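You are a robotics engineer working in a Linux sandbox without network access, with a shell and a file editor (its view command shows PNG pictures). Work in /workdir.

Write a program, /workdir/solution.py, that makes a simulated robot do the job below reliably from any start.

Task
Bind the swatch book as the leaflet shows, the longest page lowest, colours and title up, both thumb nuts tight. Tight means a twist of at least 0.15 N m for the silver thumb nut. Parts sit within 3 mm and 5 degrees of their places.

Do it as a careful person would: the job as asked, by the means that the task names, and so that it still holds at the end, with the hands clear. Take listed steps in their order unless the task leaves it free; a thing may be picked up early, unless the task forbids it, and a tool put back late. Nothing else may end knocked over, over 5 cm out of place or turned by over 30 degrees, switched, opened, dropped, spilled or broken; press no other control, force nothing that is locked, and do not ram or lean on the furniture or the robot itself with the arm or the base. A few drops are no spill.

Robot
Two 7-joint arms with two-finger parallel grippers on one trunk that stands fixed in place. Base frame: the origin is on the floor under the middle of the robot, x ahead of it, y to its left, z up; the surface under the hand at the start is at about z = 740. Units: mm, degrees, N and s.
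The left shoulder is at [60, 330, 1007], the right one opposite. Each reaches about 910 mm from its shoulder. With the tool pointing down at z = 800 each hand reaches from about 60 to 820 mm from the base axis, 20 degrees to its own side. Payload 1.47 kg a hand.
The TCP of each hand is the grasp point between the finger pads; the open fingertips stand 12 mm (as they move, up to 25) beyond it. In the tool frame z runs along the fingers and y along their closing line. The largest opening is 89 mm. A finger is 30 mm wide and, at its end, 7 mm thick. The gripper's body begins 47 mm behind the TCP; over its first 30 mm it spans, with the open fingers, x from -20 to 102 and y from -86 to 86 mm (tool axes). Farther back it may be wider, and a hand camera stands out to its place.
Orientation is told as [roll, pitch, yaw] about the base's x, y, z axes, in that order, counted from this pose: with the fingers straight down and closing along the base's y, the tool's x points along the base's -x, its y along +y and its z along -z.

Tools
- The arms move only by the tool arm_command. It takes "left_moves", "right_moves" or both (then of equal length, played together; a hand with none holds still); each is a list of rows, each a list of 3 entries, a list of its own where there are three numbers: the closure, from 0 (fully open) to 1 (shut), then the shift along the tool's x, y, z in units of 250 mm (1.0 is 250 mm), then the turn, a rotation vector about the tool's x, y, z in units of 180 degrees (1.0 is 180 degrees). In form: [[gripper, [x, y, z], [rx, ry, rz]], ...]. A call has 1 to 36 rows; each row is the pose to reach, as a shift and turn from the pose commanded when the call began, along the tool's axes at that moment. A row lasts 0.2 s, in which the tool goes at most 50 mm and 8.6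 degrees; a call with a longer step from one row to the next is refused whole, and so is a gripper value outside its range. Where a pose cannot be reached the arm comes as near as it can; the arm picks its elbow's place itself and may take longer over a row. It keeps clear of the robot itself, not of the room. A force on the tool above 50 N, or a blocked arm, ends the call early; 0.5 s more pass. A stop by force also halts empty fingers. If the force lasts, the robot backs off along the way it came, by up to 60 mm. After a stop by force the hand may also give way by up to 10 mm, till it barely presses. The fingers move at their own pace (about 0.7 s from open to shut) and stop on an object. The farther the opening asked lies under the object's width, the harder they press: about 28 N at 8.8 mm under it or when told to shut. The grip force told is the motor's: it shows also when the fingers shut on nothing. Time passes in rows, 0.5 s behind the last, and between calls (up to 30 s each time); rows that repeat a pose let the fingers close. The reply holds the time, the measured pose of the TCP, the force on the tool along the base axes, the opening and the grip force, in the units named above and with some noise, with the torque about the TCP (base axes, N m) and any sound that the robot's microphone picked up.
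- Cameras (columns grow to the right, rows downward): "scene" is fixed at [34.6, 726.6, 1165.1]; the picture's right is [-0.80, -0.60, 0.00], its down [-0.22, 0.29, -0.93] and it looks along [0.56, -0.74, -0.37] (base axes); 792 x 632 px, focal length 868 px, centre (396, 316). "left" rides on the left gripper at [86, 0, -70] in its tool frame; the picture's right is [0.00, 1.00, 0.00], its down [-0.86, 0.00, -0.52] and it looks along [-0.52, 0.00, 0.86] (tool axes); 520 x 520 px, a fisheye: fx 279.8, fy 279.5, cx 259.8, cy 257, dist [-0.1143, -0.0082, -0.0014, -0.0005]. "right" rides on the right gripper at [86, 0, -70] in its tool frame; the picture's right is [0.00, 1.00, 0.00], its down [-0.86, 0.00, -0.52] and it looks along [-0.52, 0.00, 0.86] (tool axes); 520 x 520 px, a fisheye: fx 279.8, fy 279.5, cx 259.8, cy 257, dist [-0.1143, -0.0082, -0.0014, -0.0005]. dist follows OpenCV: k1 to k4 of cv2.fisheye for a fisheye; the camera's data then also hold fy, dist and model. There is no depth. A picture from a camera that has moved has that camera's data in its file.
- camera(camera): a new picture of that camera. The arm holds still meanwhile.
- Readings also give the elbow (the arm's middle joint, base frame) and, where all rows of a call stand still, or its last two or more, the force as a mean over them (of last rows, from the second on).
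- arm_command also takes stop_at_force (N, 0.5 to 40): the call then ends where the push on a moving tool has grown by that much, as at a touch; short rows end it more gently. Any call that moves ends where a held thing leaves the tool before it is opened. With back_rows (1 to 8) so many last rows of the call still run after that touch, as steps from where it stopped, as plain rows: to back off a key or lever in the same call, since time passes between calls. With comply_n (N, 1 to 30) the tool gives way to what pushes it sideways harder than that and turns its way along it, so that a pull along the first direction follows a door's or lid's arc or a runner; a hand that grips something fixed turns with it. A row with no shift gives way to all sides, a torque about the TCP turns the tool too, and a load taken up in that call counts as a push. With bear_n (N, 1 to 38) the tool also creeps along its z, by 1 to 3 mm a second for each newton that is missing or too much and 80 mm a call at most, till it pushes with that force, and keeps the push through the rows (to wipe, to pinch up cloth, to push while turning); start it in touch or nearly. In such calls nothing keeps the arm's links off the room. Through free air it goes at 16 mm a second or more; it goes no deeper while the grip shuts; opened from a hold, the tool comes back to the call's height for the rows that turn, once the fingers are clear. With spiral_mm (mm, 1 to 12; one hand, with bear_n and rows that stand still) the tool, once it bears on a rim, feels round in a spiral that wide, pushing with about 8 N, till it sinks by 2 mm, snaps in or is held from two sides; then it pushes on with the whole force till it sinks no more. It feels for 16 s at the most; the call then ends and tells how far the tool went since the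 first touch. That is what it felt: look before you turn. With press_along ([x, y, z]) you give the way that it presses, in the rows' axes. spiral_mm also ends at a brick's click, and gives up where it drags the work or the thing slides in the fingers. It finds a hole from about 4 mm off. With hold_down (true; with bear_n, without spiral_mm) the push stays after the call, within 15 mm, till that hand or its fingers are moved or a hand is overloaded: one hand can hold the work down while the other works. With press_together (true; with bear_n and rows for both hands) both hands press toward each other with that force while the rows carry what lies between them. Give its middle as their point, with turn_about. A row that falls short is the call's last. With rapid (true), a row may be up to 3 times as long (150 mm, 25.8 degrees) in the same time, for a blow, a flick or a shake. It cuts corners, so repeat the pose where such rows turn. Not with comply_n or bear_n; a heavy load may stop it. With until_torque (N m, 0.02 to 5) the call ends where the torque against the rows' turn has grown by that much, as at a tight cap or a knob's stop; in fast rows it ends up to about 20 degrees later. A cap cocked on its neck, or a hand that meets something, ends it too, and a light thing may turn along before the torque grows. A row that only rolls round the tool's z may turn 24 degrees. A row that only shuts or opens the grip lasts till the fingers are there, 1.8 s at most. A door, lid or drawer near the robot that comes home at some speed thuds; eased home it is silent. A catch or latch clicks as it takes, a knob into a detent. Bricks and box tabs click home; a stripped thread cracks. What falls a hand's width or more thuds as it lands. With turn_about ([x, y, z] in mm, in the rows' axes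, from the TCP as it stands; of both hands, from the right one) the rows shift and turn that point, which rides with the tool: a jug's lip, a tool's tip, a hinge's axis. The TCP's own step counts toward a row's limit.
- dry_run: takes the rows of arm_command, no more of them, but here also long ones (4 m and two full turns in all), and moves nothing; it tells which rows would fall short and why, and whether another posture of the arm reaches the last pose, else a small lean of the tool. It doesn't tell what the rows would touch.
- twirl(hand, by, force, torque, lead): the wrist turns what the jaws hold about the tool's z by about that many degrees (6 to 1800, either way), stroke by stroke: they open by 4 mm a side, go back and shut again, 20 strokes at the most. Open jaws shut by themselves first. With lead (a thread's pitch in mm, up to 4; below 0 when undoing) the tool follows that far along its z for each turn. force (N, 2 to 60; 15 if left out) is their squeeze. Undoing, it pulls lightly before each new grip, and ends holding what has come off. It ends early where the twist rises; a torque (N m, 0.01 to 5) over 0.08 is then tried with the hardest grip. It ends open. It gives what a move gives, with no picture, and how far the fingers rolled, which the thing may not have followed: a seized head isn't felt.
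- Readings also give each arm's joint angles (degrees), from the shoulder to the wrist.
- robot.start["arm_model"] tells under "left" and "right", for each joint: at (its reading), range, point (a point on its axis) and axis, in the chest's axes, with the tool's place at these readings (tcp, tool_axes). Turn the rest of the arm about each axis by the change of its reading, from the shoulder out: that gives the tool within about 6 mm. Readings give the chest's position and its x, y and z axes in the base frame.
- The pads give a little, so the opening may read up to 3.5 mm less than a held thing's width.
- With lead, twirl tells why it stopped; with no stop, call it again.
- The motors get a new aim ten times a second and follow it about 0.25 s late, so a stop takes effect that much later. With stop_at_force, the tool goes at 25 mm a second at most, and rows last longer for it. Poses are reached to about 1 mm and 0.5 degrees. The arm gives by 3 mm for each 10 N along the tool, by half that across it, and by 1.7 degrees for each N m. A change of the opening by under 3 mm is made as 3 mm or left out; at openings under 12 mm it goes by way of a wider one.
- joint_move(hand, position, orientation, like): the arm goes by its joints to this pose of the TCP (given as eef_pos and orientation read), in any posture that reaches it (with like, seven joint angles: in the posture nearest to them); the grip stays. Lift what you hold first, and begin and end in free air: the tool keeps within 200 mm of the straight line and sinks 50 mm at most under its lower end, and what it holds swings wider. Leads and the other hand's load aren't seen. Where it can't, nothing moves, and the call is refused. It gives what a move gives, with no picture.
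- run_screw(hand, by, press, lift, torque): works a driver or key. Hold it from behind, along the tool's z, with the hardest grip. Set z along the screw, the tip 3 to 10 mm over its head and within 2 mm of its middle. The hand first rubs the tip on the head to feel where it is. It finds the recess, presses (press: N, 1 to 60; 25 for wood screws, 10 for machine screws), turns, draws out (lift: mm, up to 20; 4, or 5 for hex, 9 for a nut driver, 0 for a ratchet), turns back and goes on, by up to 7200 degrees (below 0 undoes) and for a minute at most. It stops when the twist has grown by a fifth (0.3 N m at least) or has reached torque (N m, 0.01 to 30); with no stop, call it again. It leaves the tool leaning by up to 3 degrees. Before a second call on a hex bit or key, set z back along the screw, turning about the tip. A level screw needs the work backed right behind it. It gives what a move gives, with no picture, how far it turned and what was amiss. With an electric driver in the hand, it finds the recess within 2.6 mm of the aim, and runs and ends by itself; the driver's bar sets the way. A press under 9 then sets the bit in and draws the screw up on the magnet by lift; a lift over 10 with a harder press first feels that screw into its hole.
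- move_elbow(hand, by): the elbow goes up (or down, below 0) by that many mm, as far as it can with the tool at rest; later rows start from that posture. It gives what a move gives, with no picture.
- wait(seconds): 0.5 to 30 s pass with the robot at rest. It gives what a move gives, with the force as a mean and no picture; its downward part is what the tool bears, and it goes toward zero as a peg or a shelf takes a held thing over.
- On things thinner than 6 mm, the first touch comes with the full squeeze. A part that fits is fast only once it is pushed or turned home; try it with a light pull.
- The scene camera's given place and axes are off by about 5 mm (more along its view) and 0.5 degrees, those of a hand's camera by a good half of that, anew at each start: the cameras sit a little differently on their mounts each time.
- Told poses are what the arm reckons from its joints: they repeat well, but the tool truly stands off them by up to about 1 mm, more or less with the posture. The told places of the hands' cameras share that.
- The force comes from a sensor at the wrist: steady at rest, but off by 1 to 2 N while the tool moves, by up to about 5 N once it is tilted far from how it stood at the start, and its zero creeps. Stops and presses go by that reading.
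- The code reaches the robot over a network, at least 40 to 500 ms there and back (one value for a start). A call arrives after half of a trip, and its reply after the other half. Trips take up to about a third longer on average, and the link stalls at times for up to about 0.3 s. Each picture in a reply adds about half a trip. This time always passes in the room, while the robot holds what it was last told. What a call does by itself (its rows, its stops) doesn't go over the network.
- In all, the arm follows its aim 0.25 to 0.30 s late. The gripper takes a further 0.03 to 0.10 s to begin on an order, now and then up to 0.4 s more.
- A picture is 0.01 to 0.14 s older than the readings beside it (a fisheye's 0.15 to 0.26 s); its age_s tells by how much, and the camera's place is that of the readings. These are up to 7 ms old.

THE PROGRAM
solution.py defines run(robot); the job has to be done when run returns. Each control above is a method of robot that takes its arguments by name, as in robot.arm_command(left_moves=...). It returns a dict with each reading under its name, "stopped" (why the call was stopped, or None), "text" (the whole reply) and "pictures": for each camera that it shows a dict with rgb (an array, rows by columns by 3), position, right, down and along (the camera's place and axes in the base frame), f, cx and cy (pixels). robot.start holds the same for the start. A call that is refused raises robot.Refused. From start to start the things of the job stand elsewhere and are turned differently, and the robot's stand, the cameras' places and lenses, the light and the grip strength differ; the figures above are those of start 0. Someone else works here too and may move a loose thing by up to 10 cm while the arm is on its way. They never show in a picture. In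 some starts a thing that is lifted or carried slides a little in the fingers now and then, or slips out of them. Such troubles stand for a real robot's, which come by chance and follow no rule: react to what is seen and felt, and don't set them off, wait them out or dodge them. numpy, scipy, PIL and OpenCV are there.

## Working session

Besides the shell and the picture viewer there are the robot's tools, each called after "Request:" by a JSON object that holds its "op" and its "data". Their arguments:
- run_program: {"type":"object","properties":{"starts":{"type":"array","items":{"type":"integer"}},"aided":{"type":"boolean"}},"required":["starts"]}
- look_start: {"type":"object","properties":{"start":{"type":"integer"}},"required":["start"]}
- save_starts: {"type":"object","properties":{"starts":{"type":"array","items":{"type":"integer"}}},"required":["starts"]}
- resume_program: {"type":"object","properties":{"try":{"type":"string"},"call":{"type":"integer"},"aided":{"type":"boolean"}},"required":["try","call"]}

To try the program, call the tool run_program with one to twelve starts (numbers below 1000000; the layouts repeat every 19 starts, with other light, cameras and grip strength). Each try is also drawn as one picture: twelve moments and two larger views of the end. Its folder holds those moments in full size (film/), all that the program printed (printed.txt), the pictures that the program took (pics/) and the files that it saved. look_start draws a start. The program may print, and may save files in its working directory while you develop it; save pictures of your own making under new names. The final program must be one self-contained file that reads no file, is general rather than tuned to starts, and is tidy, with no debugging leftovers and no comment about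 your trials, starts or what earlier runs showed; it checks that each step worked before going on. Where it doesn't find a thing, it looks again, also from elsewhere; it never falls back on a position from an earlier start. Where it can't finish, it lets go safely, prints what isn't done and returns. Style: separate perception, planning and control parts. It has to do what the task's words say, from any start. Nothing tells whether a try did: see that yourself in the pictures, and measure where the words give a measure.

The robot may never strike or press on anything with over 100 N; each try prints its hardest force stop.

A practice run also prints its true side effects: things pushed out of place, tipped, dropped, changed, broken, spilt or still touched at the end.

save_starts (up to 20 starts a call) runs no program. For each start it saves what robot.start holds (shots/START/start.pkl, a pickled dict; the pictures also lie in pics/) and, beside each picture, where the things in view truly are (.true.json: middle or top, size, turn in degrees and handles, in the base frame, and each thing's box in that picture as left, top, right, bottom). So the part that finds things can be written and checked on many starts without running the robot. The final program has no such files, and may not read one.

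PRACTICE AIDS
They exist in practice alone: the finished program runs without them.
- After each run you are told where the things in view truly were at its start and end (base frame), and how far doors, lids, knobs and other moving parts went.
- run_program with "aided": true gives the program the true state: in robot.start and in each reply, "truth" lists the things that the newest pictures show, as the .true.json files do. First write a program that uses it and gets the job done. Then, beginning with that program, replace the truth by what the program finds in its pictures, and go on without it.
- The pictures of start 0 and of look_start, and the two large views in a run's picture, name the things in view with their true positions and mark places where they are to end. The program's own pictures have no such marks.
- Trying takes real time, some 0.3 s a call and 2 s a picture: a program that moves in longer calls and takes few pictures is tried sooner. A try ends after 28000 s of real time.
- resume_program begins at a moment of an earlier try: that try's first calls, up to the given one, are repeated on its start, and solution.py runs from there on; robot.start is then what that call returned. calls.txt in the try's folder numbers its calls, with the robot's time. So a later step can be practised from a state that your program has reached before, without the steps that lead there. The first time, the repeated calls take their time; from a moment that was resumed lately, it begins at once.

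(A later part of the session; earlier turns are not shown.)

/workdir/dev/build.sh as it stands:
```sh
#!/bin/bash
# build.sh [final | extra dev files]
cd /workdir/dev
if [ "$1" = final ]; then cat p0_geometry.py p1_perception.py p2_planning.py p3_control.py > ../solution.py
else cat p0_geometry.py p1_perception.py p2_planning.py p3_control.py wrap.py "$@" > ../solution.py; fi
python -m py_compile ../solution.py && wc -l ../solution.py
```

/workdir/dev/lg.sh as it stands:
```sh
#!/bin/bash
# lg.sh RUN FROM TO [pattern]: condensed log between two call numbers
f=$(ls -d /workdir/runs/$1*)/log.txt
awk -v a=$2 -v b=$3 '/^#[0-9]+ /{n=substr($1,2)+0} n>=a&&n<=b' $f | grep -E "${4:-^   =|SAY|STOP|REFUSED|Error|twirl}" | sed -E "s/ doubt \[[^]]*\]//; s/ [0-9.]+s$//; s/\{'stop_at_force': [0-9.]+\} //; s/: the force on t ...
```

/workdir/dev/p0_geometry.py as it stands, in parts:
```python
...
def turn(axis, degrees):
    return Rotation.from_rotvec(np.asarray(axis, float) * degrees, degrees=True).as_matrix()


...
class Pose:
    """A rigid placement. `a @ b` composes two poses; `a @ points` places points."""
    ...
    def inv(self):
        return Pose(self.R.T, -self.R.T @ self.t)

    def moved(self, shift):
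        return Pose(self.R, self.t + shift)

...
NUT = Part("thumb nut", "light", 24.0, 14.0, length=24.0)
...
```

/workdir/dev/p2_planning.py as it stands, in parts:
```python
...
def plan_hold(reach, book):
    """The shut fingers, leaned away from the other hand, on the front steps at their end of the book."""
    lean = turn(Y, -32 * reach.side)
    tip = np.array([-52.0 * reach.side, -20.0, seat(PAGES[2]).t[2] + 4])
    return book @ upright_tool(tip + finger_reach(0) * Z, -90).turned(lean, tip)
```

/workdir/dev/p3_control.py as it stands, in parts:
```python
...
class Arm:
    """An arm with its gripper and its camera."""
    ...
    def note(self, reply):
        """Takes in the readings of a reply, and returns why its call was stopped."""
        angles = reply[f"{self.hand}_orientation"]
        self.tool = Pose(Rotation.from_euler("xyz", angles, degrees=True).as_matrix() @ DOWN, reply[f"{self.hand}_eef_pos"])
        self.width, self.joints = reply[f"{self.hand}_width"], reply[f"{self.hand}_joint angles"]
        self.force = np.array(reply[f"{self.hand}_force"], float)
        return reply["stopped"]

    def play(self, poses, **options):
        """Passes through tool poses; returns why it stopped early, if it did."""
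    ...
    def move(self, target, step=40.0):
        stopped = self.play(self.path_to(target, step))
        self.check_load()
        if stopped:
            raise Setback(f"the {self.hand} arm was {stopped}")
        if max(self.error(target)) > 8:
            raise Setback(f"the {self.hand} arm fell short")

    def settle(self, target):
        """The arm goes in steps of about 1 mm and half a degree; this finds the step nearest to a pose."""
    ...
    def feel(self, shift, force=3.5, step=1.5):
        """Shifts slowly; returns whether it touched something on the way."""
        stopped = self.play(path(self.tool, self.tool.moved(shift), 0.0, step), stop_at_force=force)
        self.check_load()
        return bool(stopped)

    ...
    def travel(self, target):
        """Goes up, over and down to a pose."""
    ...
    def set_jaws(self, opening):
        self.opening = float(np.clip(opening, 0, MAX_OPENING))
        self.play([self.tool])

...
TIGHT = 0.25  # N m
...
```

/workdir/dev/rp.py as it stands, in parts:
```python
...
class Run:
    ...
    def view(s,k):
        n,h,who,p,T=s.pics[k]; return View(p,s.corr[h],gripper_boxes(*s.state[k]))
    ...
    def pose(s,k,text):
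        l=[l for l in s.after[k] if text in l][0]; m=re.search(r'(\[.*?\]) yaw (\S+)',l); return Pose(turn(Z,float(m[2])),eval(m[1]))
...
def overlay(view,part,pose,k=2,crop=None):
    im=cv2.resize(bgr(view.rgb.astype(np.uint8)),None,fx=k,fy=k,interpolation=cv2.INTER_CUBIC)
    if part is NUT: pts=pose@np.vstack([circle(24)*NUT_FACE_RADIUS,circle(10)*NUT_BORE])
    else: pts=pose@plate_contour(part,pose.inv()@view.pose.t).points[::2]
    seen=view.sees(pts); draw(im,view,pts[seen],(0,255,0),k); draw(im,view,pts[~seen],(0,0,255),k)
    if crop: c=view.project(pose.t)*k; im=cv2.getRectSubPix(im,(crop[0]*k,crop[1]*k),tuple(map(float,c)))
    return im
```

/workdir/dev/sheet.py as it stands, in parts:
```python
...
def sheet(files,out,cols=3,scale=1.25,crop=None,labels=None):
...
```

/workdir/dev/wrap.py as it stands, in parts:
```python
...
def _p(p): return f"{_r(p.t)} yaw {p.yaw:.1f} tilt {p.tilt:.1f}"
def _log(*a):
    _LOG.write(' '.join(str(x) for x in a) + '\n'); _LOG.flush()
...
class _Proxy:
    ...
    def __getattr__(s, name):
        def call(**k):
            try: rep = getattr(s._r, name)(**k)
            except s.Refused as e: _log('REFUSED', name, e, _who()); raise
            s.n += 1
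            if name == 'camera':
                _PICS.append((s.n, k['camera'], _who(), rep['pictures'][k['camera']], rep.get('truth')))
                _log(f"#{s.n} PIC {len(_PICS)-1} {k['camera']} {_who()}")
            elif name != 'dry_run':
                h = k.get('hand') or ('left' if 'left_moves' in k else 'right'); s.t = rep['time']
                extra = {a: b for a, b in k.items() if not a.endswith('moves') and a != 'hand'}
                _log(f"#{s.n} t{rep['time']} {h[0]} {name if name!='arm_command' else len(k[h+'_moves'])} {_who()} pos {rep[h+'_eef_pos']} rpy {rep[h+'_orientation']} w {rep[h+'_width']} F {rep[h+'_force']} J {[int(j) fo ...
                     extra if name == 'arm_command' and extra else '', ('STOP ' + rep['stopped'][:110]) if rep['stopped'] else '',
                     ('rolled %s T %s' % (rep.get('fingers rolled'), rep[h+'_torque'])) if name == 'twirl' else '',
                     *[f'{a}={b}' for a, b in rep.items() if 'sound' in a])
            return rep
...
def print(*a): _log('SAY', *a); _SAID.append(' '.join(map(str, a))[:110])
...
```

```bash
cd /workdir/dev && ls ../runs; grep -n "twirl" ../runs/008*/log.txt | cut -c1-330 | head -70
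```

```text
002_start0
003_start0
004_start0
005_start0
005_start11
005_start12
005_start15
005_start16
005_start17
005_start2
005_start5
005_start6
005_start7
006_start0
007_start0
008_start0
344:#284 t474.6 l twirl run_down<fasten pos [589.9, 122.0, 803.2] rpy [0.1, 0.0, 163.5] w 35.3 F [-0.3, 0.2, 0.3] J [148, -58, -111, 99, -59, 67, 39]   rolled 130.0 T [-0.04, -0.05, 0.0]
346:#286 t481.6 l twirl run_down<fasten pos [588.6, 121.5, 803.7] rpy [-0.1, -0.3, -66.9] w 0.0 F [-0.5, 0.2, 0.3] J [157, -44, -126, 101, -42, 55, 160]  STOP the jaws are shut, and hold nothing rolled 0.0 T [-0.02, -0.07, 0.01]
348:#288 t484.8 l twirl run_down<fasten pos [588.6, 121.5, 803.0] rpy [-0.2, 0.1, -66.4] w 0.0 F [-0.1, 0.4, 0.4] J [157, -44, -127, 101, -42, 56, 161]  STOP the jaws are shut, and hold nothing rolled 0.0 T [-0.03, -0.03, 0.01]
350:#290 t488.0 l twirl run_down<fasten pos [589.1, 120.7, 803.0] rpy [-0.2, 0.1, -66.4] w 0.0 F [-0.1, 0.3, 0.2] J [158, -44, -127, 101, -42, 56, 161]  STOP the jaws are shut, and hold nothing rolled 0.0 T [-0.05, -0.02, 0.01]
352:#292 t491.2 l twirl run_down<fasten pos [589.1, 121.7, 803.2] rpy [-0.6, -0.5, -66.9] w 0.0 F [-0.4, 0.1, 0.0] J [157, -45, -126, 101, -42, 56, 160]  STOP the jaws are shut, and hold nothing rolled 0.0 T [-0.01, -0.06, 0.01]
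354:#294 t494.5 l twirl run_down<fasten pos [589.0, 121.6, 803.3] rpy [-0.2, 0.1, -66.4] w 0.0 F [-0.4, 0.2, 0.1] J [157, -44, -127, 101, -42, 56, 161]  STOP the jaws are shut, and hold nothing rolled 0.0 T [-0.04, -0.07, 0.01]
356:#296 t497.7 l twirl run_down<fasten pos [589.0, 121.6, 803.3] rpy [-0.2, 0.1, -66.4] w 0.0 F [-0.3, 0.3, 0.1] J [157, -44, -127, 101, -42, 56, 161]  STOP the jaws are shut, and hold nothing rolled 0.0 T [-0.06, -0.05, 0.01]
358:#298 t500.9 l twirl run_down<fasten pos [588.7, 121.3, 803.5] rpy [-0.1, -0.4, -66.9] w 0.0 F [-0.5, 0.4, -0.2] J [157, -44, -126, 101, -42, 55, 161]  STOP the jaws are shut, and hold nothing rolled 0.0 T [-0.06, -0.08, 0.0]
360:#300 t504.3 l twirl run_down<fasten pos [588.9, 120.8, 803.4] rpy [-0.1, -0.1, -66.6] w 0.0 F [-0.1, 0.4, 0.1] J [157, -44, -127, 101, -42, 56, 161]  STOP the jaws are shut, and hold nothing rolled 0.0 T [-0.06, -0.01, 0.0]
362:#302 t507.5 l twirl run_down<fasten pos [588.9, 120.8, 803.4] rpy [-0.1, -0.1, -66.6] w 0.0 F [-0.1, 0.2, 0.1] J [157, -44, -127, 101, -42, 56, 161]  STOP the jaws are shut, and hold nothing rolled 0.0 T [-0.03, -0.02, 0.0]
364:#304 t510.7 l twirl run_down<fasten pos [588.9, 122.2, 803.6] rpy [-0.1, -0.1, -66.6] w 0.0 F [-0.2, 0.2, 0.1] J [157, -44, -127, 101, -42, 56, 161]  STOP the jaws are shut, and hold nothing rolled 0.0 T [-0.03, -0.04, 0.0]
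366:#306 t513.9 l twirl run_down<fasten pos [588.7, 120.8, 803.6] rpy [-0.6, -0.2, -66.6] w 0.0 F [-0.1, 0.4, 0.1] J [157, -45, -126, 101, -42, 56, 160]  STOP the jaws are shut, and hold nothing rolled 0.0 T [-0.06, -0.03, 0.0]
368:#308 t517.1 l twirl run_down<fasten pos [589.0, 121.4, 803.3] rpy [-0.1, -0.1, -66.6] w 0.0 F [-0.3, 0.5, 0.1] J [157, -44, -127, 101, -42, 56, 161]  STOP the jaws are shut, and hold nothing rolled 0.0 T [-0.08, -0.04, 0.01]
370:#310 t520.3 l twirl run_down<fasten pos [589.0, 121.4, 803.2] rpy [-0.1, -0.1, -66.6] w 0.0 F [-0.3, 0.4, 0.2] J [157, -44, -127, 101, -42, 56, 161]  STOP the jaws are shut, and hold nothing rolled 0.0 T [-0.06, -0.04, 0.01]
372:#312 t523.5 l twirl run_down<fasten pos [589.0, 121.4, 803.2] rpy [-0.1, -0.1, -66.6] w 0.0 F [-0.2, 0.4, 0.2] J [157, -44, -127, 101, -42, 56, 161]  STOP the jaws are shut, and hold nothing rolled 0.0 T [-0.06, -0.02, 0.01]
374:#314 t526.8 l twirl run_down<fasten pos [589.0, 121.4, 803.2] rpy [-0.1, -0.1, -66.6] w 0.0 F [-0.2, 0.3, 0.1] J [157, -44, -127, 101, -42, 56, 161]  STOP the jaws are shut, and hold nothing rolled 0.0 T [-0.05, -0.02, 0.01]
376:#316 t530.0 l twirl run_down<fasten pos [589.0, 121.4, 803.2] rpy [-0.1, -0.1, -66.6] w 0.0 F [-0.2, 0.4, 0.2] J [157, -44, -127, 101, -42, 56, 161]  STOP the jaws are shut, and hold nothing rolled 0.0 T [-0.06, -0.03, 0.01]
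378:#318 t533.2 l twirl run_down<fasten pos [588.1, 120.9, 803.4] rpy [-0.6, -0.2, -66.6] w 0.0 F [-0.1, 0.3, 0.0] J [157, -45, -126, 101, -42, 56, 161]  STOP the jaws are shut, and hold nothing rolled 0.0 T [-0.05, -0.01, 0.01]
380:#320 t536.4 l twirl run_down<fasten pos [589.5, 120.7, 803.5] rpy [-0.1, -0.1, -66.6] w 0.0 F [-0.2, 0.2, 0.0] J [157, -44, -127, 101, -42, 56, 161]  STOP the jaws are shut, and hold nothing rolled 0.0 T [-0.04, -0.03, 0.01]
382:#322 t539.7 l twirl run_down<fasten pos [589.0, 121.7, 803.5] rpy [-0.1, -0.1, -66.6] w 0.0 F [-0.1, 0.2, -0.1] J [157, -44, -127, 101, -42, 56, 161]  STOP the jaws are shut, and hold nothing rolled 0.0 T [-0.03, -0.01, 0.01]
384:#324 t542.9 l twirl run_down<fasten pos [589.0, 121.7, 803.5] rpy [-0.1, -0.1, -66.6] w 0.0 F [-0.1, 0.2, -0.1] J [157, -44, -127, 101, -42, 56, 161]  STOP the jaws are shut, and hold nothing rolled 0.0 T [-0.04, 0.0, 0.01]
386:#326 t546.1 l twirl run_down<fasten pos [588.5, 121.3, 803.2] rpy [-0.4, 0.2, -66.5] w 0.0 F [0.2, 0.3, -0.2] J [157, -45, -127, 101, -42, 56, 161]  STOP the jaws are shut, and hold nothing rolled 0.0 T [-0.04, 0.04, 0.0]
388:#328 t549.3 l twirl run_down<fasten pos [589.1, 120.6, 803.5] rpy [-0.3, -0.3, -66.5] w 0.0 F [0.2, 0.3, -0.3] J [157, -44, -126, 101, -42, 56, 161]  STOP the jaws are shut, and hold nothing rolled 0.0 T [-0.05, 0.05, 0.01]
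390:#330 t552.5 l twirl run_down<fasten pos [588.8, 121.3, 803.5] rpy [-0.4, 0.2, -66.5] w 0.0 F [0.0, 0.2, -0.2] J [157, -45, -127, 101, -42, 56, 161]  STOP the jaws are shut, and hold nothing rolled 0.0 T [-0.04, 0.01, 0.0]
638:#535 t975.1 l twirl run_down<fasten pos [591.6, 120.8, 801.4] rpy [0.0, 0.1, 163.5] w 35.6 F [0.3, 0.7, 0.1] J [46, 34, -28, 102, 21, 48, -8]   rolled 130.0 T [-0.1, 0.06, 0.03]
640:#537 t987.2 l twirl run_down<fasten pos [590.8, 121.4, 801.0] rpy [0.0, -0.1, 164.0] w 35.6 F [0.4, 0.5, 0.1] J [35, 32, -15, 103, 11, 46, -2]   rolled 130.0 T [-0.08, 0.07, 0.02]
642:#539 t999.6 l twirl run_down<fasten pos [590.4, 121.9, 800.9] rpy [0.3, -0.1, 163.7] w 35.3 F [0.3, 0.7, 0.3] J [26, 30, -5, 103, 4, 45, 2]   rolled 130.0 T [-0.1, 0.05, 0.03]
644:#541 t1012.0 l twirl run_down<fasten pos [591.0, 121.4, 800.5] rpy [0.1, 0.1, 163.5] w 35.6 F [0.1, 0.6, 0.4] J [21, 30, 0, 103, 0, 45, 4]   rolled 130.0 T [-0.09, 0.02, 0.03]
646:#543 t1024.1 l twirl run_down<fasten pos [591.0, 121.4, 800.7] rpy [0.1, -0.1, 163.8] w 35.6 F [0.2, 0.6, 0.4] J [18, 31, 3, 103, -2, 45, 6]   rolled 130.0 T [-0.09, 0.05, 0.02]
648:#545 t1036.5 l twirl run_down<fasten pos [591.0, 121.5, 800.1] rpy [0.2, -0.1, 163.7] w 35.3 F [0.4, 0.4, 0.1] J [18, 31, 3, 103, -2, 45, 6]   rolled 130.0 T [-0.07, 0.06, 0.03]
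650:#547 t1048.9 l twirl run_down<fasten pos [591.2, 121.4, 799.8] rpy [0.2, 0.1, 163.6] w 35.6 F [0.3, 0.4, 0.2] J [17, 31, 4, 103, -2, 45, 6]   rolled 130.0 T [-0.06, 0.06, 0.03]
652:#549 t1061.2 l twirl run_down<fasten pos [591.3, 121.2, 799.3] rpy [0.2, 0.1, 163.7] w 35.6 F [0.1, 0.5, 0.3] J [17, 31, 4, 103, -3, 45, 7]   rolled 130.0 T [-0.08, 0.02, 0.03]
654:#551 t1073.3 l twirl run_down<fasten pos [590.9, 121.4, 799.0] rpy [0.0, -0.2, 163.8] w 35.3 F [0.4, 0.2, 0.1] J [17, 31, 5, 103, -3, 45, 7]   rolled 130.0 T [-0.04, 0.06, 0.03]
656:#553 t1085.7 l twirl run_down<fasten pos [591.3, 121.4, 799.0] rpy [0.2, 0.1, 163.8] w 35.6 F [0.4, 0.3, 0.2] J [16, 31, 5, 103, -3, 45, 7]   rolled 130.0 T [-0.06, 0.08, 0.03]
658:#555 t1098.0 l twirl run_down<fasten pos [590.6, 121.4, 798.9] rpy [0.0, 0.0, 163.5] w 35.6 F [0.3, 0.4, 0.3] J [16, 31, 5, 103, -4, 45, 7]   rolled 130.0 T [-0.06, 0.06, 0.03]
660:#557 t1110.4 l twirl run_down<fasten pos [591.7, 121.2, 798.4] rpy [0.3, -0.1, 163.9] w 35.3 F [0.0, 0.3, 0.3] J [16, 31, 5, 103, -3, 45, 7]   rolled 130.0 T [-0.05, 0.01, 0.04]
662:#559 t1122.8 l twirl run_down<fasten pos [590.6, 121.5, 798.3] rpy [0.1, 0.1, 163.6] w 35.6 F [0.0, 0.3, 0.2] J [16, 31, 5, 103, -4, 45, 7]   rolled 130.0 T [-0.05, 0.02, 0.03]
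664:#561 t1134.9 l twirl run_down<fasten pos [591.0, 121.4, 797.8] rpy [0.2, -0.2, 163.9] w 35.6 F [0.2, 0.4, 0.2] J [16, 31, 5, 103, -4, 45, 7]   rolled 130.0 T [-0.07, 0.04, 0.04]
666:#563 t1147.3 l twirl run_down<fasten pos [591.2, 121.6, 797.1] rpy [0.4, 0.3, 163.3] w 35.3 F [0.2, 0.7, 0.2] J [15, 31, 6, 103, -4, 44, 7]   rolled 130.0 T [-0.11, 0.05, 0.03]
668:#565 t1159.8 l twirl run_down<fasten pos [591.2, 120.8, 797.3] rpy [-0.2, -0.1, 163.9] w 35.6 F [-0.1, 0.4, 0.2] J [16, 31, 5, 103, -4, 45, 8]   rolled 130.0 T [-0.06, 0.0, 0.04]
670:#567 t1172.0 l twirl run_down<fasten pos [590.8, 122.0, 796.4] rpy [0.1, 0.0, 163.9] w 36.4 F [0.2, 0.3, 0.2] J [15, 31, 6, 103, -4, 45, 8]   rolled 130.0 T [-0.05, 0.05, 0.03]
672:#569 t1188.0 l twirl run_down<fasten pos [591.7, 120.6, 796.5] rpy [0.1, -0.2, -73.7] w 35.3 F [-0.1, 0.4, -0.1] J [36, 32, -16, 103, 12, 45, 119]  STOP the twist at the wrist rose to the torque asked for rolled 1.0 T [-0.07, 0.0, 0.03]
```

```bash
cd /workdir/dev && head -60 ../runs/008*/calls.txt | cut -c1-200; cat ../runs/008*/printed.txt | cut -c1-600; ls ../runs/008* ../start0 ../start0/pics
```

```text
1 3.1 s joint_move
2 6.4 s joint_move
3 8.0 s arm_command
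4 8.9 s arm_command
5 9.2 s camera
6 10.9 s arm_command
7 11.9 s arm_command
8 12.1 s camera
9 27.1 s arm_command
10 29.9 s arm_command
11 30.9 s arm_command
12 31.1 s camera
13 32.8 s arm_command
14 33.7 s arm_command
15 34.0 s camera
16 36.7 s arm_command
17 37.7 s arm_command
18 37.9 s camera
19 40.6 s arm_command
20 41.6 s arm_command
21 41.8 s camera
22 45.0 s arm_command
23 46.0 s arm_command
24 46.2 s camera
25 48.9 s arm_command
26 49.8 s arm_command
27 50.0 s camera
28 52.5 s arm_command
29 53.5 s arm_command
30 53.7 s camera
31 58.9 s arm_command
32 60.3 s arm_command
33 63.4 s arm_command
34 65.2 s arm_command
35 65.4 s camera
36 67.0 s arm_command
37 68.0 s arm_command
38 68.2 s camera
39 70.9 s arm_command
40 71.9 s arm_command
41 72.2 s camera
42 74.8 s arm_command
43 75.8 s arm_command
44 76.2 s camera
45 79.3 s arm_command
46 80.2 s arm_command
47 80.5 s camera
48 83.2 s arm_command
49 84.1 s arm_command
50 84.3 s camera
51 86.8 s arm_command
52 87.8 s arm_command
53 88.0 s camera
54 93.3 s arm_command
55 94.2 s arm_command
56 97.2 s arm_command
57 98.1 s arm_command
58 98.3 s camera
59 101.8 s arm_command
60 105.8 s arm_command
nut isn't down and tight | To tighten the right thumb nut: no loose thumb nut was found | To tighten the right thumb nut: no loose thumb nut was found | To tighten the right thumb nut: no loose thumb nut was found | To tighten the right thumb nut: no loose thumb nut was found | To tighten the right thumb nut: no loose thumb nut was found | To tighten the right thumb nut: no loose thumb nut was found | To tighten the right thumb nut: no loose thumb nut was found | To tighten the right thumb nut: no loose thumb nut was found | Not done: tighten the right thumb nut; put the book back in its place
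../runs/008_start0:
calls.txt
film
film.png
log.txt
pics
pics.pkl
printed.txt
solution.py

../start0:
pics

../start0/pics:
000_left.json
000_left.png
000_right.json
000_right.png
000_scene.json
000_scene.png
```

```bash
cd /workdir/dev && W=260 ./lg.sh 008 255 285 '.' ; echo; W=260 ./lg.sh 008 508 535 '.'; echo; W=260 ./lg.sh 008 567 580 '.'
```

```text
#255 t417.9 l 1 look<look_from<examine_nut<fetch_nut<fasten pos [451.5 230.4 862.6] rpy [0.0 -0.1 89.2] w 88.5 F [-0.3 0.5 0.2] J [99 -29 -82 137 -38 53 -47]   
#256 PIC 48 left look<look_from<examine_nut<fetch_nut<fasten
#257 t421.0 l 10 move<travel<look_from<examine_nut<fetch_nut<fasten pos [449.3 179.9 841.4] rpy [-0.1 0.1 18.9] w 88.5 F [-0.6 0.3 0.2] J [115 -43 -89 134 -52 59 -101]   
#258 t421.9 l 1 look<look_from<examine_nut<fetch_nut<fasten pos [449.0 180.1 841.4] rpy [-0.1 0.0 19.0] w 88.5 F [-0.7 0.5 0.2] J [115 -43 -89 134 -52 59 -101]   
#259 PIC 49 left look<look_from<examine_nut<fetch_nut<fasten
   = best_nut_fit<examine_nut [450.5 181.0 760.7] yaw 120.7 tilt 3.8 out 0.94 marks 0.97 n 120
   = fit_nut<examine_nut [450.5 180.9 760.6] yaw 120.7 tilt 0.0 out 0.90 marks 0.93 n 120 moved [0.0 -0.0 -0.1]
#260 t426.0 l 1 set_jaws<take<pick<fetch_nut<fasten pos [449.1 180.1 841.4] rpy [-0.1 0.0 19.0] w 40.3 F [-0.7 0.4 0.3] J [115 -43 -89 134 -52 59 -101]   
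#261 t428.9 l 10 move<travel<take<pick<fetch_nut<fasten pos [450.0 181.3 815.5] rpy [-0.1 -0.1 90.0] w 40.3 F [-0.7 0.6 0.2] J [121 -28 -100 136 -41 46 -38]   
#262 t430.1 l 2 move<travel<take<pick<fetch_nut<fasten pos [451.0 181.1 796.5] rpy [-0.1 -0.2 90.0] w 40.3 F [-0.4 0.4 0.3] J [126 -30 -106 136 -44 43 -36]   
#263 t434.1 l 16 feel<take<pick<fetch_nut<fasten pos [451.4 181.3 772.8] rpy [-0.1 -0.1 90.1] w 40.3 F [-0.6 0.4 0.4] J [131 -32 -112 136 -49 41 -34]  
#264 t435.0 l 1 take<pick<fetch_nut<fasten pos [451.2 181.3 774.5] rpy [-0.1 -0.1 90.0] w 40.3 F [-0.5 0.4 0.1] J [130 -32 -111 136 -48 41 -34]   
#265 t437.0 l 1 set_jaws<take<pick<fetch_nut<fasten pos [451.2 181.4 774.4] rpy [-0.1 -0.1 90.0] w 23.2 F [-0.5 0.5 0.1] J [130 -32 -112 136 -48 41 -34]   
#266 t438.5 l 4 move<rise<take<pick<fetch_nut<fasten pos [450.5 181.1 818.7] rpy [-0.1 -0.1 90.0] w 23.2 F [-0.6 0.2 -0.1] J [120 -29 -99 136 -41 46 -38]   
#267 t443.5 l 20 move<travel<sight_load<start_nut<fasten pos [536.4 133.3 819.3] rpy [-0.1 -0.1 -120.5] w 23.2 F [-0.5 0.6 -0.2] J [159 -28 -133 115 -27 47 101]   
#268 t445.7 l 7 move<travel<sight_load<start_nut<fasten pos [566.2 117.2 819.1] rpy [-0.3 -0.1 -68.0] w 23.2 F [-0.2 0.7 0.0] J [164 -33 -136 107 -28 50 153]   
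#269 t446.6 l 1 look<sight_load<start_nut<fasten pos [565.9 116.8 819.1] rpy [-0.3 -0.1 -68.0] w 23.2 F [-0.3 0.3 -0.1] J [164 -33 -136 107 -28 50 153]   
#270 PIC 50 left look<sight_load<start_nut<fasten
#271 t448.0 l 1 move<travel<sight_load<start_nut<fasten pos [590.1 119.3 818.8] rpy [0.2 0.0 -66.6] w 23.2 F [-0.8 0.0 0.1] J [166 -36 -138 101 -30 52 154]   
#272 t448.9 l 1 look<sight_load<start_nut<fasten pos [589.9 119.6 818.6] rpy [0.2 0.0 -66.6] w 23.2 F [-0.7 0.1 0.1] J [166 -36 -138 101 -30 52 154]   
#273 PIC 51 left look<sight_load<start_nut<fasten
   = fit_nut<fit_load [591.1 117.6 804.8] yaw -35.9 tilt 0.8 out 0.89 marks 1.00 n 48 moved [0.8 -2.7 0.0]
   = fit_plate<sight_load book back [575.9 67.3 753.0] yaw -82.9 tilt 0.0 out 0.91 marks 0.91 n 143 moved [-0.1 -0.1 0.1]
#274 t450.3 l 1 move<travel<start_nut<fasten pos [589.3 120.7 819.4] rpy [0.3 0.0 -66.6] w 23.2 F [-0.4 0.3 0.1] J [166 -36 -138 102 -30 52 154]   
#275 t451.5 l 2 move<travel<start_nut<fasten pos [588.0 121.6 808.4] rpy [-0.3 -0.1 -66.5] w 23.2 F [-0.7 0.4 0.2] J [167 -37 -140 102 -29 51 153]   
#276 t452.4 l 1 settle<start_nut<fasten pos [589.5 121.4 808.8] rpy [-0.2 -0.1 -66.6] w 23.2 F [-0.7 0.3 0.1] J [167 -37 -140 102 -29 51 153]   
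#277 t453.4 l 1 settle<start_nut<fasten pos [589.4 121.5 808.8] rpy [-0.2 -0.1 -66.6] w 23.2 F [-0.6 0.2 0.0] J [167 -37 -140 102 -29 51 153]   
#278 t455.8 l 11 feel<start_nut<fasten pos [588.9 121.3 803.4] rpy [-0.2 -0.1 -66.6] w 23.2 F [-0.4 0.2 0.6] J [167 -37 -140 102 -29 50 154] STOP stopped in row 8
#279 t457.4 r 1 set_jaws<hold_book<fasten pos [360.5 -399.9 937.5] rpy [-0.2 -0.2 -123.0] w 0.0 F [0.0 -0.5 -0.1] J [37 -43 -44 148 -31 69 -42]   
#280 t460.4 r 11 move<travel<hold_book<fasten pos [564.7 -0.1 816.5] rpy [-31.9 -0.2 -173.0] w 0.0 F [-0.1 0.4 0.7] J [56 38 -39 101 68 59 -25]   
#281 t461.6 r 2 move<travel<hold_book<fasten pos [563.5 1.0 801.7] rpy [-32.1 -0.2 -173.0] w 0.0 F [0.1 -0.2 0.7] J [56 40 -38 101 70 58 -27]   
#282 t465.1 r 17 feel<hold_book<fasten pos [563.8 0.8 786.1] rpy [-32.2 0.1 -172.8] w 0.0 F [0.3 0.1 2.0] J [54 41 -36 101 71 57 -29] STOP stopped in row 14
#283 t466.9 r 5 hold_book<fasten pos [564.7 0.9 784.5] rpy [-32.5 0.4 -172.7] w 0.0 F [-5.1 -2.8 12.7] J [54 41 -36 101 72 57 -29] {'bear_n': 12 'press_along': [-0.001745328365898316 0.5328754644539546 0.8461918773019962] 'hold_down': True}  
#284 t474.6 l twirl run_down<fasten pos [589.9 122.0 803.2] rpy [0.1 0.0 163.5] w 35.3 F [-0.3 0.2 0.3] J [148 -58 -111 99 -59 67 39]   rolled 130.0 T [-0.04 -0.05 0.0]
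#285 t479.0 l 18 move<run_down<fasten pos [588.8 121.5 803.5] rpy [-0.2 -0.3 -66.8] w 35.3 F [-0.5 0.2 0.1] J [157 -44 -127 101 -42 55 161]   

#508 t924.6 l 1 set_jaws<take<pick<fetch_nut<fasten pos [678.6 306.0 841.4] rpy [0.3 -0.1 37.8] w 40.3 F [0.0 0.5 0.2] J [24 39 -29 86 21 59 -152]   
#509 t925.6 l 1 move<travel<take<pick<fetch_nut<fasten pos [672.1 305.5 817.1] rpy [-0.1 -0.2 45.2] w 40.3 F [0.5 0.6 0.7] J [26 41 -30 90 24 55 -146]   
#510 t926.9 l 3 move<travel<take<pick<fetch_nut<fasten pos [670.4 306.1 794.6] rpy [0.1 0.0 44.6] w 40.3 F [0.5 0.5 0.6] J [25 42 -29 90 24 53 -147]   
#511 t927.9 l 1 settle<take<pick<fetch_nut<fasten pos [671.9 306.1 795.8] rpy [0.1 0.0 45.2] w 40.3 F [0.5 0.4 0.2] J [25 42 -29 90 24 53 -147]   
#512 t928.8 l 1 settle<take<pick<fetch_nut<fasten pos [671.0 305.0 797.1] rpy [0.0 0.0 45.1] w 40.3 F [0.4 0.5 0.2] J [25 42 -29 90 24 53 -147]   
#513 t929.8 l 1 settle<take<pick<fetch_nut<fasten pos [671.7 305.9 795.4] rpy [0.1 0.0 45.1] w 40.3 F [0.4 0.4 0.2] J [25 42 -29 90 24 53 -147]   
#514 t930.9 l 1 settle<take<pick<fetch_nut<fasten pos [671.3 306.6 797.0] rpy [0.0 0.0 45.1] w 40.3 F [0.2 0.4 0.3] J [25 42 -29 90 24 53 -147]   
#515 t931.8 l 1 settle<take<pick<fetch_nut<fasten pos [670.7 305.0 795.6] rpy [0.1 0.0 45.1] w 40.3 F [0.4 0.5 0.4] J [25 42 -29 90 24 53 -147]   
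#516 t935.8 l 16 feel<take<pick<fetch_nut<fasten pos [671.2 305.7 772.3] rpy [0.1 0.0 45.1] w 40.3 F [0.4 0.6 0.4] J [24 44 -28 90 25 50 -147]  
#517 t936.7 l 1 take<pick<fetch_nut<fasten pos [671.1 305.7 773.8] rpy [0.1 0.0 45.1] w 40.3 F [0.5 0.6 0.5] J [24 44 -28 90 25 50 -147]   
#518 t937.9 l 1 set_jaws<take<pick<fetch_nut<fasten pos [671.1 305.7 773.9] rpy [0.1 0.0 45.1] w 23.5 F [0.5 0.6 0.3] J [24 44 -28 90 25 50 -147]   
#519 t939.4 l 4 move<rise<take<pick<fetch_nut<fasten pos [670.9 306.3 818.1] rpy [0.1 0.0 45.2] w 23.5 F [0.4 0.4 0.3] J [26 40 -31 90 24 55 -146]   
#520 t944.3 l 20 move<travel<sight_load<start_nut<fasten pos [608.2 191.5 818.7] rpy [0.1 -0.1 -165.1] w 23.5 F [0.3 0.4 0.3] J [61 45 -57 101 44 59 1]   
#521 t947.8 l 13 move<travel<sight_load<start_nut<fasten pos [566.7 117.0 818.9] rpy [0.0 -0.1 -67.7] w 23.5 F [0.3 0.4 0.3] J [79 55 -72 104 58 67 99]   
#522 t948.7 l 1 look<sight_load<start_nut<fasten pos [566.7 117.0 818.6] rpy [0.0 -0.1 -67.8] w 23.5 F [0.1 0.4 0.3] J [79 55 -72 104 58 67 99]   
#523 PIC 100 left look<sight_load<start_nut<fasten
#524 t950.0 l 1 move<travel<sight_load<start_nut<fasten pos [592.2 120.5 818.7] rpy [0.0 -0.1 -66.9] w 23.5 F [0.2 0.2 0.3] J [74 57 -70 98 57 68 100]   
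#525 t951.0 l 1 look<sight_load<start_nut<fasten pos [591.5 121.6 818.8] rpy [0.0 -0.1 -66.8] w 23.5 F [0.1 0.6 0.1] J [74 56 -70 98 58 68 100]   
#526 PIC 101 left look<sight_load<start_nut<fasten
   = fit_nut<fit_load [592.3 120.7 805.3] yaw 37.0 tilt 2.1 out 0.81 marks 1.00 n 49 moved [0.9 -0.6 -0.2]
   = fit_plate<sight_load book back [577.9 68.7 752.7] yaw -82.3 tilt 0.0 out 0.76 marks 0.76 n 144 moved [-0.4 -0.2 -0.2]
#527 t952.4 l 1 move<travel<start_nut<fasten pos [591.5 121.6 818.7] rpy [0.0 -0.1 -66.3] w 23.5 F [0.3 0.6 0.0] J [74 57 -70 98 58 68 101]   
#528 t953.6 l 2 move<travel<start_nut<fasten pos [591.2 121.4 808.6] rpy [0.0 -0.1 -66.3] w 23.5 F [0.3 0.5 0.0] J [74 57 -69 99 58 67 101]   
#529 t956.4 l 11 feel<start_nut<fasten pos [591.3 121.1 801.6] rpy [-0.1 -0.1 -66.3] w 23.5 F [0.7 0.5 0.8] J [73 58 -68 99 59 67 100] STOP stopped in row 10
#530 t957.9 r 1 set_jaws<hold_book<fasten pos [360.0 -400.5 936.5] rpy [-0.2 0.1 -123.3] w 0.0 F [-0.3 0.4 0.6] J [31 -40 -40 148 -26 66 -46]   
#531 t960.9 r 11 move<travel<hold_book<fasten pos [566.5 1.3 817.3] rpy [-31.7 -0.1 -172.3] w 0.0 F [0.2 0.0 1.4] J [49 36 -30 101 63 55 -24]   
#532 t962.1 r 2 move<travel<hold_book<fasten pos [566.4 3.0 801.1] rpy [-32.4 0.1 -172.2] w 0.0 F [-0.2 0.6 0.9] J [49 38 -30 101 66 55 -26]   
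#533 t965.5 r 17 feel<hold_book<fasten pos [567.4 3.0 786.1] rpy [-32.3 0.1 -172.2] w 0.0 F [-0.7 0.6 2.0] J [49 40 -29 100 67 54 -27] STOP stopped in row 13
#534 t967.3 r 5 hold_book<fasten pos [567.5 3.2 784.7] rpy [-32.7 0.5 -172.1] w 0.0 F [-4.0 -0.7 11.8] J [48 40 -28 100 67 53 -28] {'bear_n': 12 'press_along': [-0.001745328365898309 0.534351535524863 0.8452605458147894] 'hold_down': True}  
#535 t975.1 l twirl run_down<fasten pos [591.6 120.8 801.4] rpy [0.0 0.1 163.5] w 35.6 F [0.3 0.7 0.1] J [46 34 -28 102 21 48 -8]   rolled 130.0 T [-0.1 0.06 0.03]

#567 t1172.0 l twirl run_down<fasten pos [590.8 122.0 796.4] rpy [0.1 0.0 163.9] w 36.4 F [0.2 0.3 0.2] J [15 31 6 103 -4 45 8]   rolled 130.0 T [-0.05 0.05 0.03]
#568 t1176.4 l 18 move<run_down<fasten pos [591.2 120.1 796.3] rpy [-0.2 -0.3 -66.5] w 36.4 F [0.4 -0.1 -0.1] J [37 32 -18 103 14 46 125]   
#569 t1188.0 l twirl run_down<fasten pos [591.7 120.6 796.5] rpy [0.1 -0.2 -73.7] w 35.3 F [-0.1 0.4 -0.1] J [36 32 -16 103 12 45 119]  STOP the twist at the wrist rose to the torque asked for rolled 1.0 T [-0.07 0.0 0.03]
#570 t1189.1 l 2 move<rise<fasten pos [592.4 120.8 816.3] rpy [0.1 -0.3 -73.7] w 35.3 F [-0.2 0.3 -0.3] J [36 30 -17 102 12 48 119]   
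#571 t1190.5 r 3 move<rise<fasten pos [567.0 2.7 810.0] rpy [-32.3 0.1 -172.2] w 0.0 F [-0.3 0.6 -0.2] J [49 37 -29 101 64 54 -25]   
#572 t1191.5 r 1 move<rise<park<engage<locate<locate_book pos [566.7 2.9 816.5] rpy [-32.3 0.1 -172.2] w 0.0 F [-0.3 1.0 0.7] J [49 36 -29 101 63 55 -24]   
#573 t1194.7 r 12 move<park<engage<locate<locate_book<fasten pos [359.4 -399.6 936.4] rpy [0.0 0.5 -123.0] w 0.0 F [-0.3 0.6 -0.5] J [31 -40 -40 149 -27 66 -46]   
#574 t1199.5 l 20 move<travel<look_from<locate<locate_book<fasten pos [596.6 81.6 825.7] rpy [0.1 -0.1 135.1] w 88.5 F [-0.1 0.5 0.0] J [15 32 11 96 -7 51 -15]   
#575 t1201.2 l 5 move<travel<look_from<locate<locate_book<fasten pos [598.1 71.3 828.7] rpy [-0.1 -0.1 97.3] w 88.5 F [-0.1 0.4 -0.1] J [10 34 18 94 -12 53 -49]   
#576 t1202.2 l 1 look<look_from<locate<locate_book<fasten pos [598.1 71.3 828.8] rpy [-0.1 0.0 97.5] w 88.5 F [-0.1 0.4 0.0] J [10 34 18 94 -12 53 -49]   
#577 PIC 102 left look<look_from<locate<locate_book<fasten
   = best_plate_fit<locate cover [600.1 71.9 768.8] yaw -81.1 tilt 1.3 out 0.68 marks 1.00 n 248
   = fit_plate<locate_book book back [579.5 68.8 752.5] yaw -81.1 tilt 0.0 out 0.91 marks 0.91 n 92 moved [-1.3 0.1 0.1]
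   = fit_nut<nut_height [592.3 121.2 782.0] yaw -81.1 tilt 0.2 out 1.00 marks 0.55 n 60 moved [0.3 -0.2 -0.4]
   = fit_nut<nut_height [592.3 121.2 782.4] yaw -81.1 tilt 0.1 out 0.95 marks 0.90 n 60 moved [0.3 -0.2 -3.1]
   = fit_nut<nut_height [591.9 121.3 785.5] yaw -81.1 tilt 0.0 out 0.18 marks 0.07 n 60 moved [-0.1 -0.1 -2.9]
#578 t1206.6 l 11 move<park<engage<locate<locate_book<fasten pos [362.3 400.4 937.6] rpy [0.0 -0.3 122.9] w 88.5 F [-0.1 0.5 -0.1] J [-13 -30 0 149 0 60 -70]   
#579 t1210.7 r 13 move<travel<look_from<locate<locate_book<fasten pos [601.6 70.8 825.7] rpy [-0.2 -0.4 -81.2] w 88.8 F [-0.9 0.4 0.2] J [49 52 -22 66 18 65 -71]   
#580 t1212.5 r 1 move<travel<look_from<locate<locate_book<fasten pos [600.0 71.6 828.2] rpy [0.0 0.0 -81.1] w 88.8 F [-0.4 0.7 0.3] J [49 51 -21 66 18 65 -71]   
```

```bash
cd /workdir/dev && cat sheet.py && cat > /tmp/a.py <<'E'
from rp import *
R=Run('008')
ims=[]
for k in (51,101):
    v=R.view(k); p=R.pose(k,'fit_nut<fit_load'); tool=R.state[k][0]
    print(k,'in tool',(tool.inv()@p).t, 'cam in tool',(tool.inv()@v.pose).t)
    ims.append(overlay(v,NUT,p,5,(150,150)))
for k in (50,100):
    v=R.view(k); p=R.state[k][0]@R.state[k+1][0].inv()@R.pose(k+1,'fit_nut<fit_load')
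    ims.append(overlay(v,NUT,p,5,(150,150)))
sheet(ims,2)
E
PYTHONPATH=. python /tmp/a.py
```

```text
import sys,cv2,numpy as np,os
def sheet(files,out,cols=3,scale=1.25,crop=None,labels=None):
    ims=[]
    for i,f in enumerate(files):
        im=cv2.imread(f) if isinstance(f,str) else f
        if crop: im=im[crop[1]:crop[3],crop[0]:crop[2]]
        im=cv2.resize(im,None,fx=scale,fy=scale,interpolation=cv2.INTER_CUBIC)
        lab=labels[i] if labels else (os.path.basename(f)[:-4] if isinstance(f,str) else str(i))
        cv2.putText(im,lab,(5,18),0,0.6,(0,255,0),2)
        ims.append(im)
    h=max(i.shape[0] for i in ims); w=max(i.shape[1] for i in ims)
    ims=[cv2.copyMakeBorder(i,0,h-i.shape[0],0,w-i.shape[1],0) for i in ims]
    while len(ims)%cols: ims.append(np.zeros_like(ims[0]))
    cv2.imwrite(out,np.vstack([np.hstack(ims[i:i+cols]) for i in range(0,len(ims),cols)]))
if __name__=='__main__':
    sheet(sys.argv[4:],sys.argv[1],int(sys.argv[2]),float(sys.argv[3]))Traceback (most recent call last):
  File "/tmp/a.py", line 1, in <module>
    from rp import *
  File "/workdir/dev/rp.py", line 2, in <module>
    exec(''.join(open(f'/workdir/dev/{f}.py').read() for f in ('p0_geometry','p1_perception','p2_planning','p3_control')))
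    ~~~~^^^^^^^^^^^^^^^^^^^^^^^^^^^^^^^^^^^^^^^^^^^^^^^^^^^^^^^^^^^^^^^^^^^^^^^^^^^^^^^^^^^^^^^^^^^^^^^^^^^^^^^^^^^^^^^^^^
  File "<string>", line 9, in <module>
ModuleNotFoundError: No module named 'cv2'
```

```bash
cd /workdir/dev && echo $PYTHONPATH; sed -i 's#sheet(ims,2)#sheet(ims,"/workdir/v/a.png",2,0.8)#' /tmp/a.py && cp /tmp/a.py a.py && python a.py
```

```text
51 in tool [-2.31  0.26 13.8 ] cam in tool [ 81.32  -0.85 -64.03]
101 in tool [-1.12  0.38 13.5 ] cam in tool [ 81.33  -0.69 -63.78]
```

View /workdir/v/a.png

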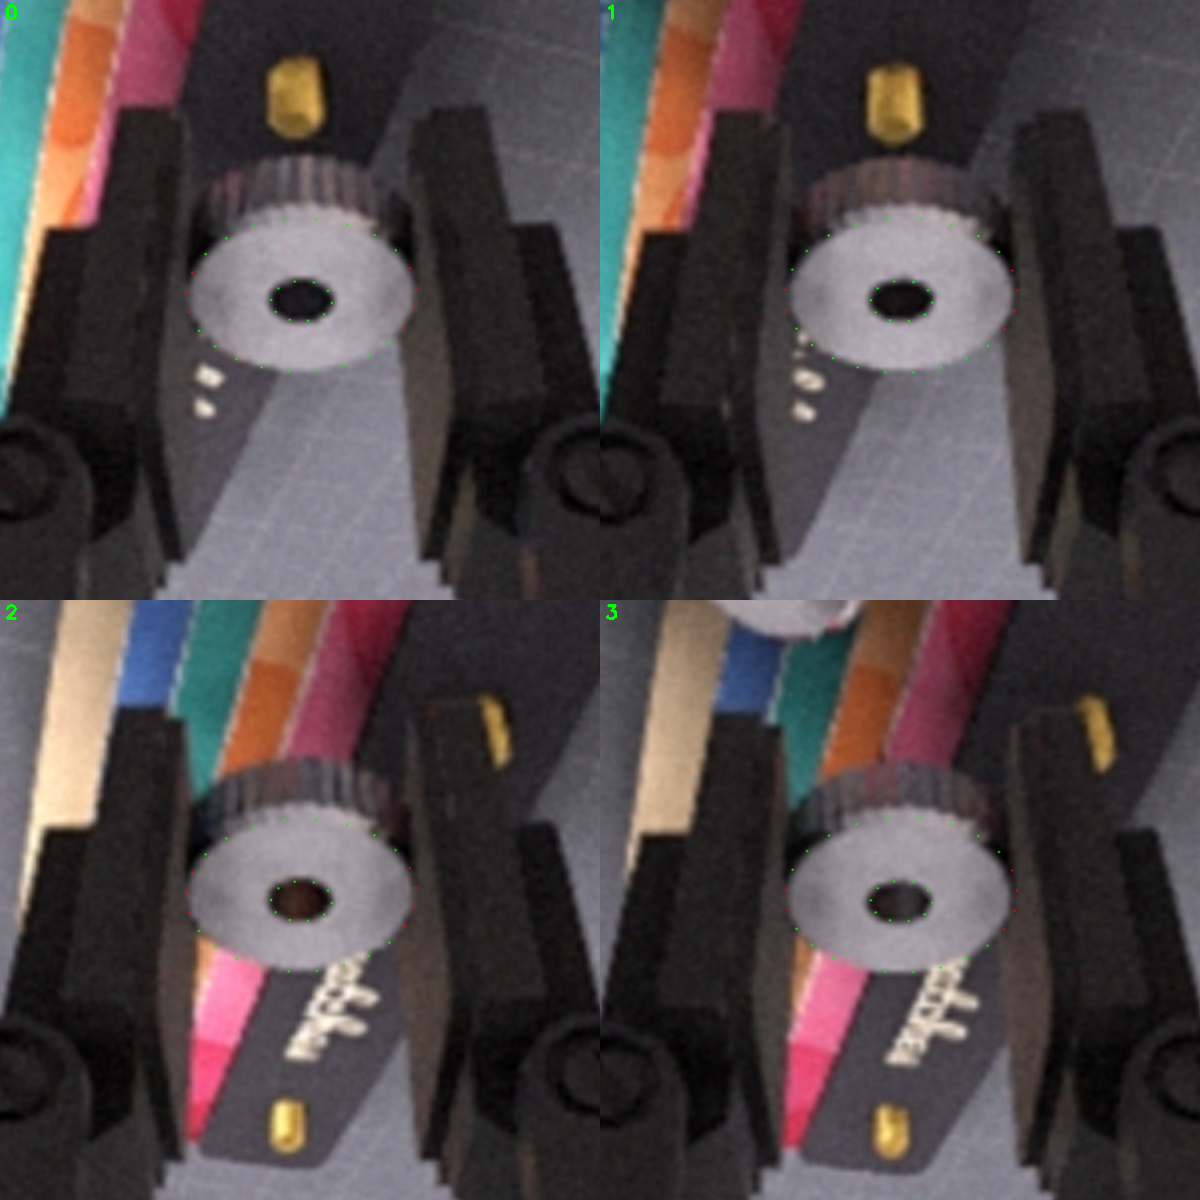

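```bash
cd /workdir/dev && cat > x_step.py <<'E'
def _truth(robot, hand, tag):
    rep = robot.camera(camera=hand)
    for t in rep['truth']:
        if 'nut' in t['name'] or 'back' in t['name']:
            _log('TRUTH', tag, {k: v for k, v in t.items() if k not in ('box', 'size')})
def _test(robot):
    L, R = Arm(robot, 'left'), Arm(robot, 'right')
    L.opening = 14.0
    _log('tool', _p(L.tool))
    _truth(robot, 'left', 'start')
    tool = Pose(L.tool.R, (589.4, 121.5, 808.8))
    L.move(tool, 10); L.settle(tool)
    _truth(robot, 'left', 'above')
    L.feel(-11 * Z, 3.0, 1.0)
    _truth(robot, 'left', 'touch')
    book = Pose(turn(Z, -82.9), (575.9, 67.3, 753.0))
    tool = plan_hold(R.reach, book)
    R.set_jaws(0); R.travel(tool.moved(15 * Z)); R.feel(-25 * Z)
    _truth(robot, 'left', 'holder touch')
    R.play([R.tool] * 5, bear_n=12, press_along=(-Z @ R.tool.R).tolist(), hold_down=True)
    _truth(robot, 'left', 'holder press')
    L.note(robot.wait(seconds=0.5)); _log('left force', L.force)
    robot.camera(camera='right')
    r = robot.twirl(hand='left', by=30, force=15, torque=TIGHT, lead=1.0); _log(r['text'])
    _truth(robot, 'left', 'twirl')
    robot.camera(camera='right')
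E
sed -i "s/elif name != 'dry_run':/elif name not in ('dry_run', 'wait'):/" wrap.py; ./build.sh x_step.py
```

```text
1475 ../solution.py
```

Request:
{"op": "resume_program", "data": {"try": "008_start0", "call": 273, "aided": true}}

```text
start 0: the program ran to its end; ended at 474 s after 18 calls; force stops 0; side effects: book orange is still touched; picture: runs/009_start0/film.png
truly, at the start (base frame, mm): blue swatch page middle [612.0, 275.0, 760.0], turned -80.0 degrees; teal swatch page middle [512.0, -142.0, 760.0], turned -85.0 degrees; orange swatch page middle [601.0, -130.0, 760.0], turned -81.0 degrees; pink swatch page middle [523.0, 263.0, 760.0], turned -84.0 degrees; black book cover middle [680.0, -119.0, 761.0], turned -83.0 degrees; silver thumb nut middle [671.0, 306.0, 755.0], turned -129.0 degrees; silver thumb nut middle [395.0, 175.0, 748.0], turned 153.0 degrees; swatch book back middle [576.0, 68.0, 763.0], turned -82.0 degrees; grey project board middle [569.0, 67.0, 749.0], turned -82.0 degrees
truly, at the end (base frame, mm): blue swatch page middle [581.0, 70.0, 755.0], turned -82.0 degrees; teal swatch page middle [585.0, 71.0, 758.0], turned -81.0 degrees; orange swatch page middle [590.0, 71.0, 761.0], turned -81.0 degrees; pink swatch page middle [593.0, 71.0, 764.0], turned -82.0 degrees; black book cover middle [598.0, 72.0, 768.0], turned -82.0 degrees; silver thumb nut middle [671.0, 306.0, 755.0], turned -129.0 degrees; silver thumb nut middle [591.0, 121.0, 783.0], turned 131.0 degrees; swatch book back middle [577.0, 69.0, 763.0], turned -82.0 degrees; grey project board middle [569.0, 67.0, 749.0], turned -82.0 degrees; swatch book leaflet middle [848.0, 92.0, 873.0], turned -82.0 degrees
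 [18 calls, 473.3 s]
```

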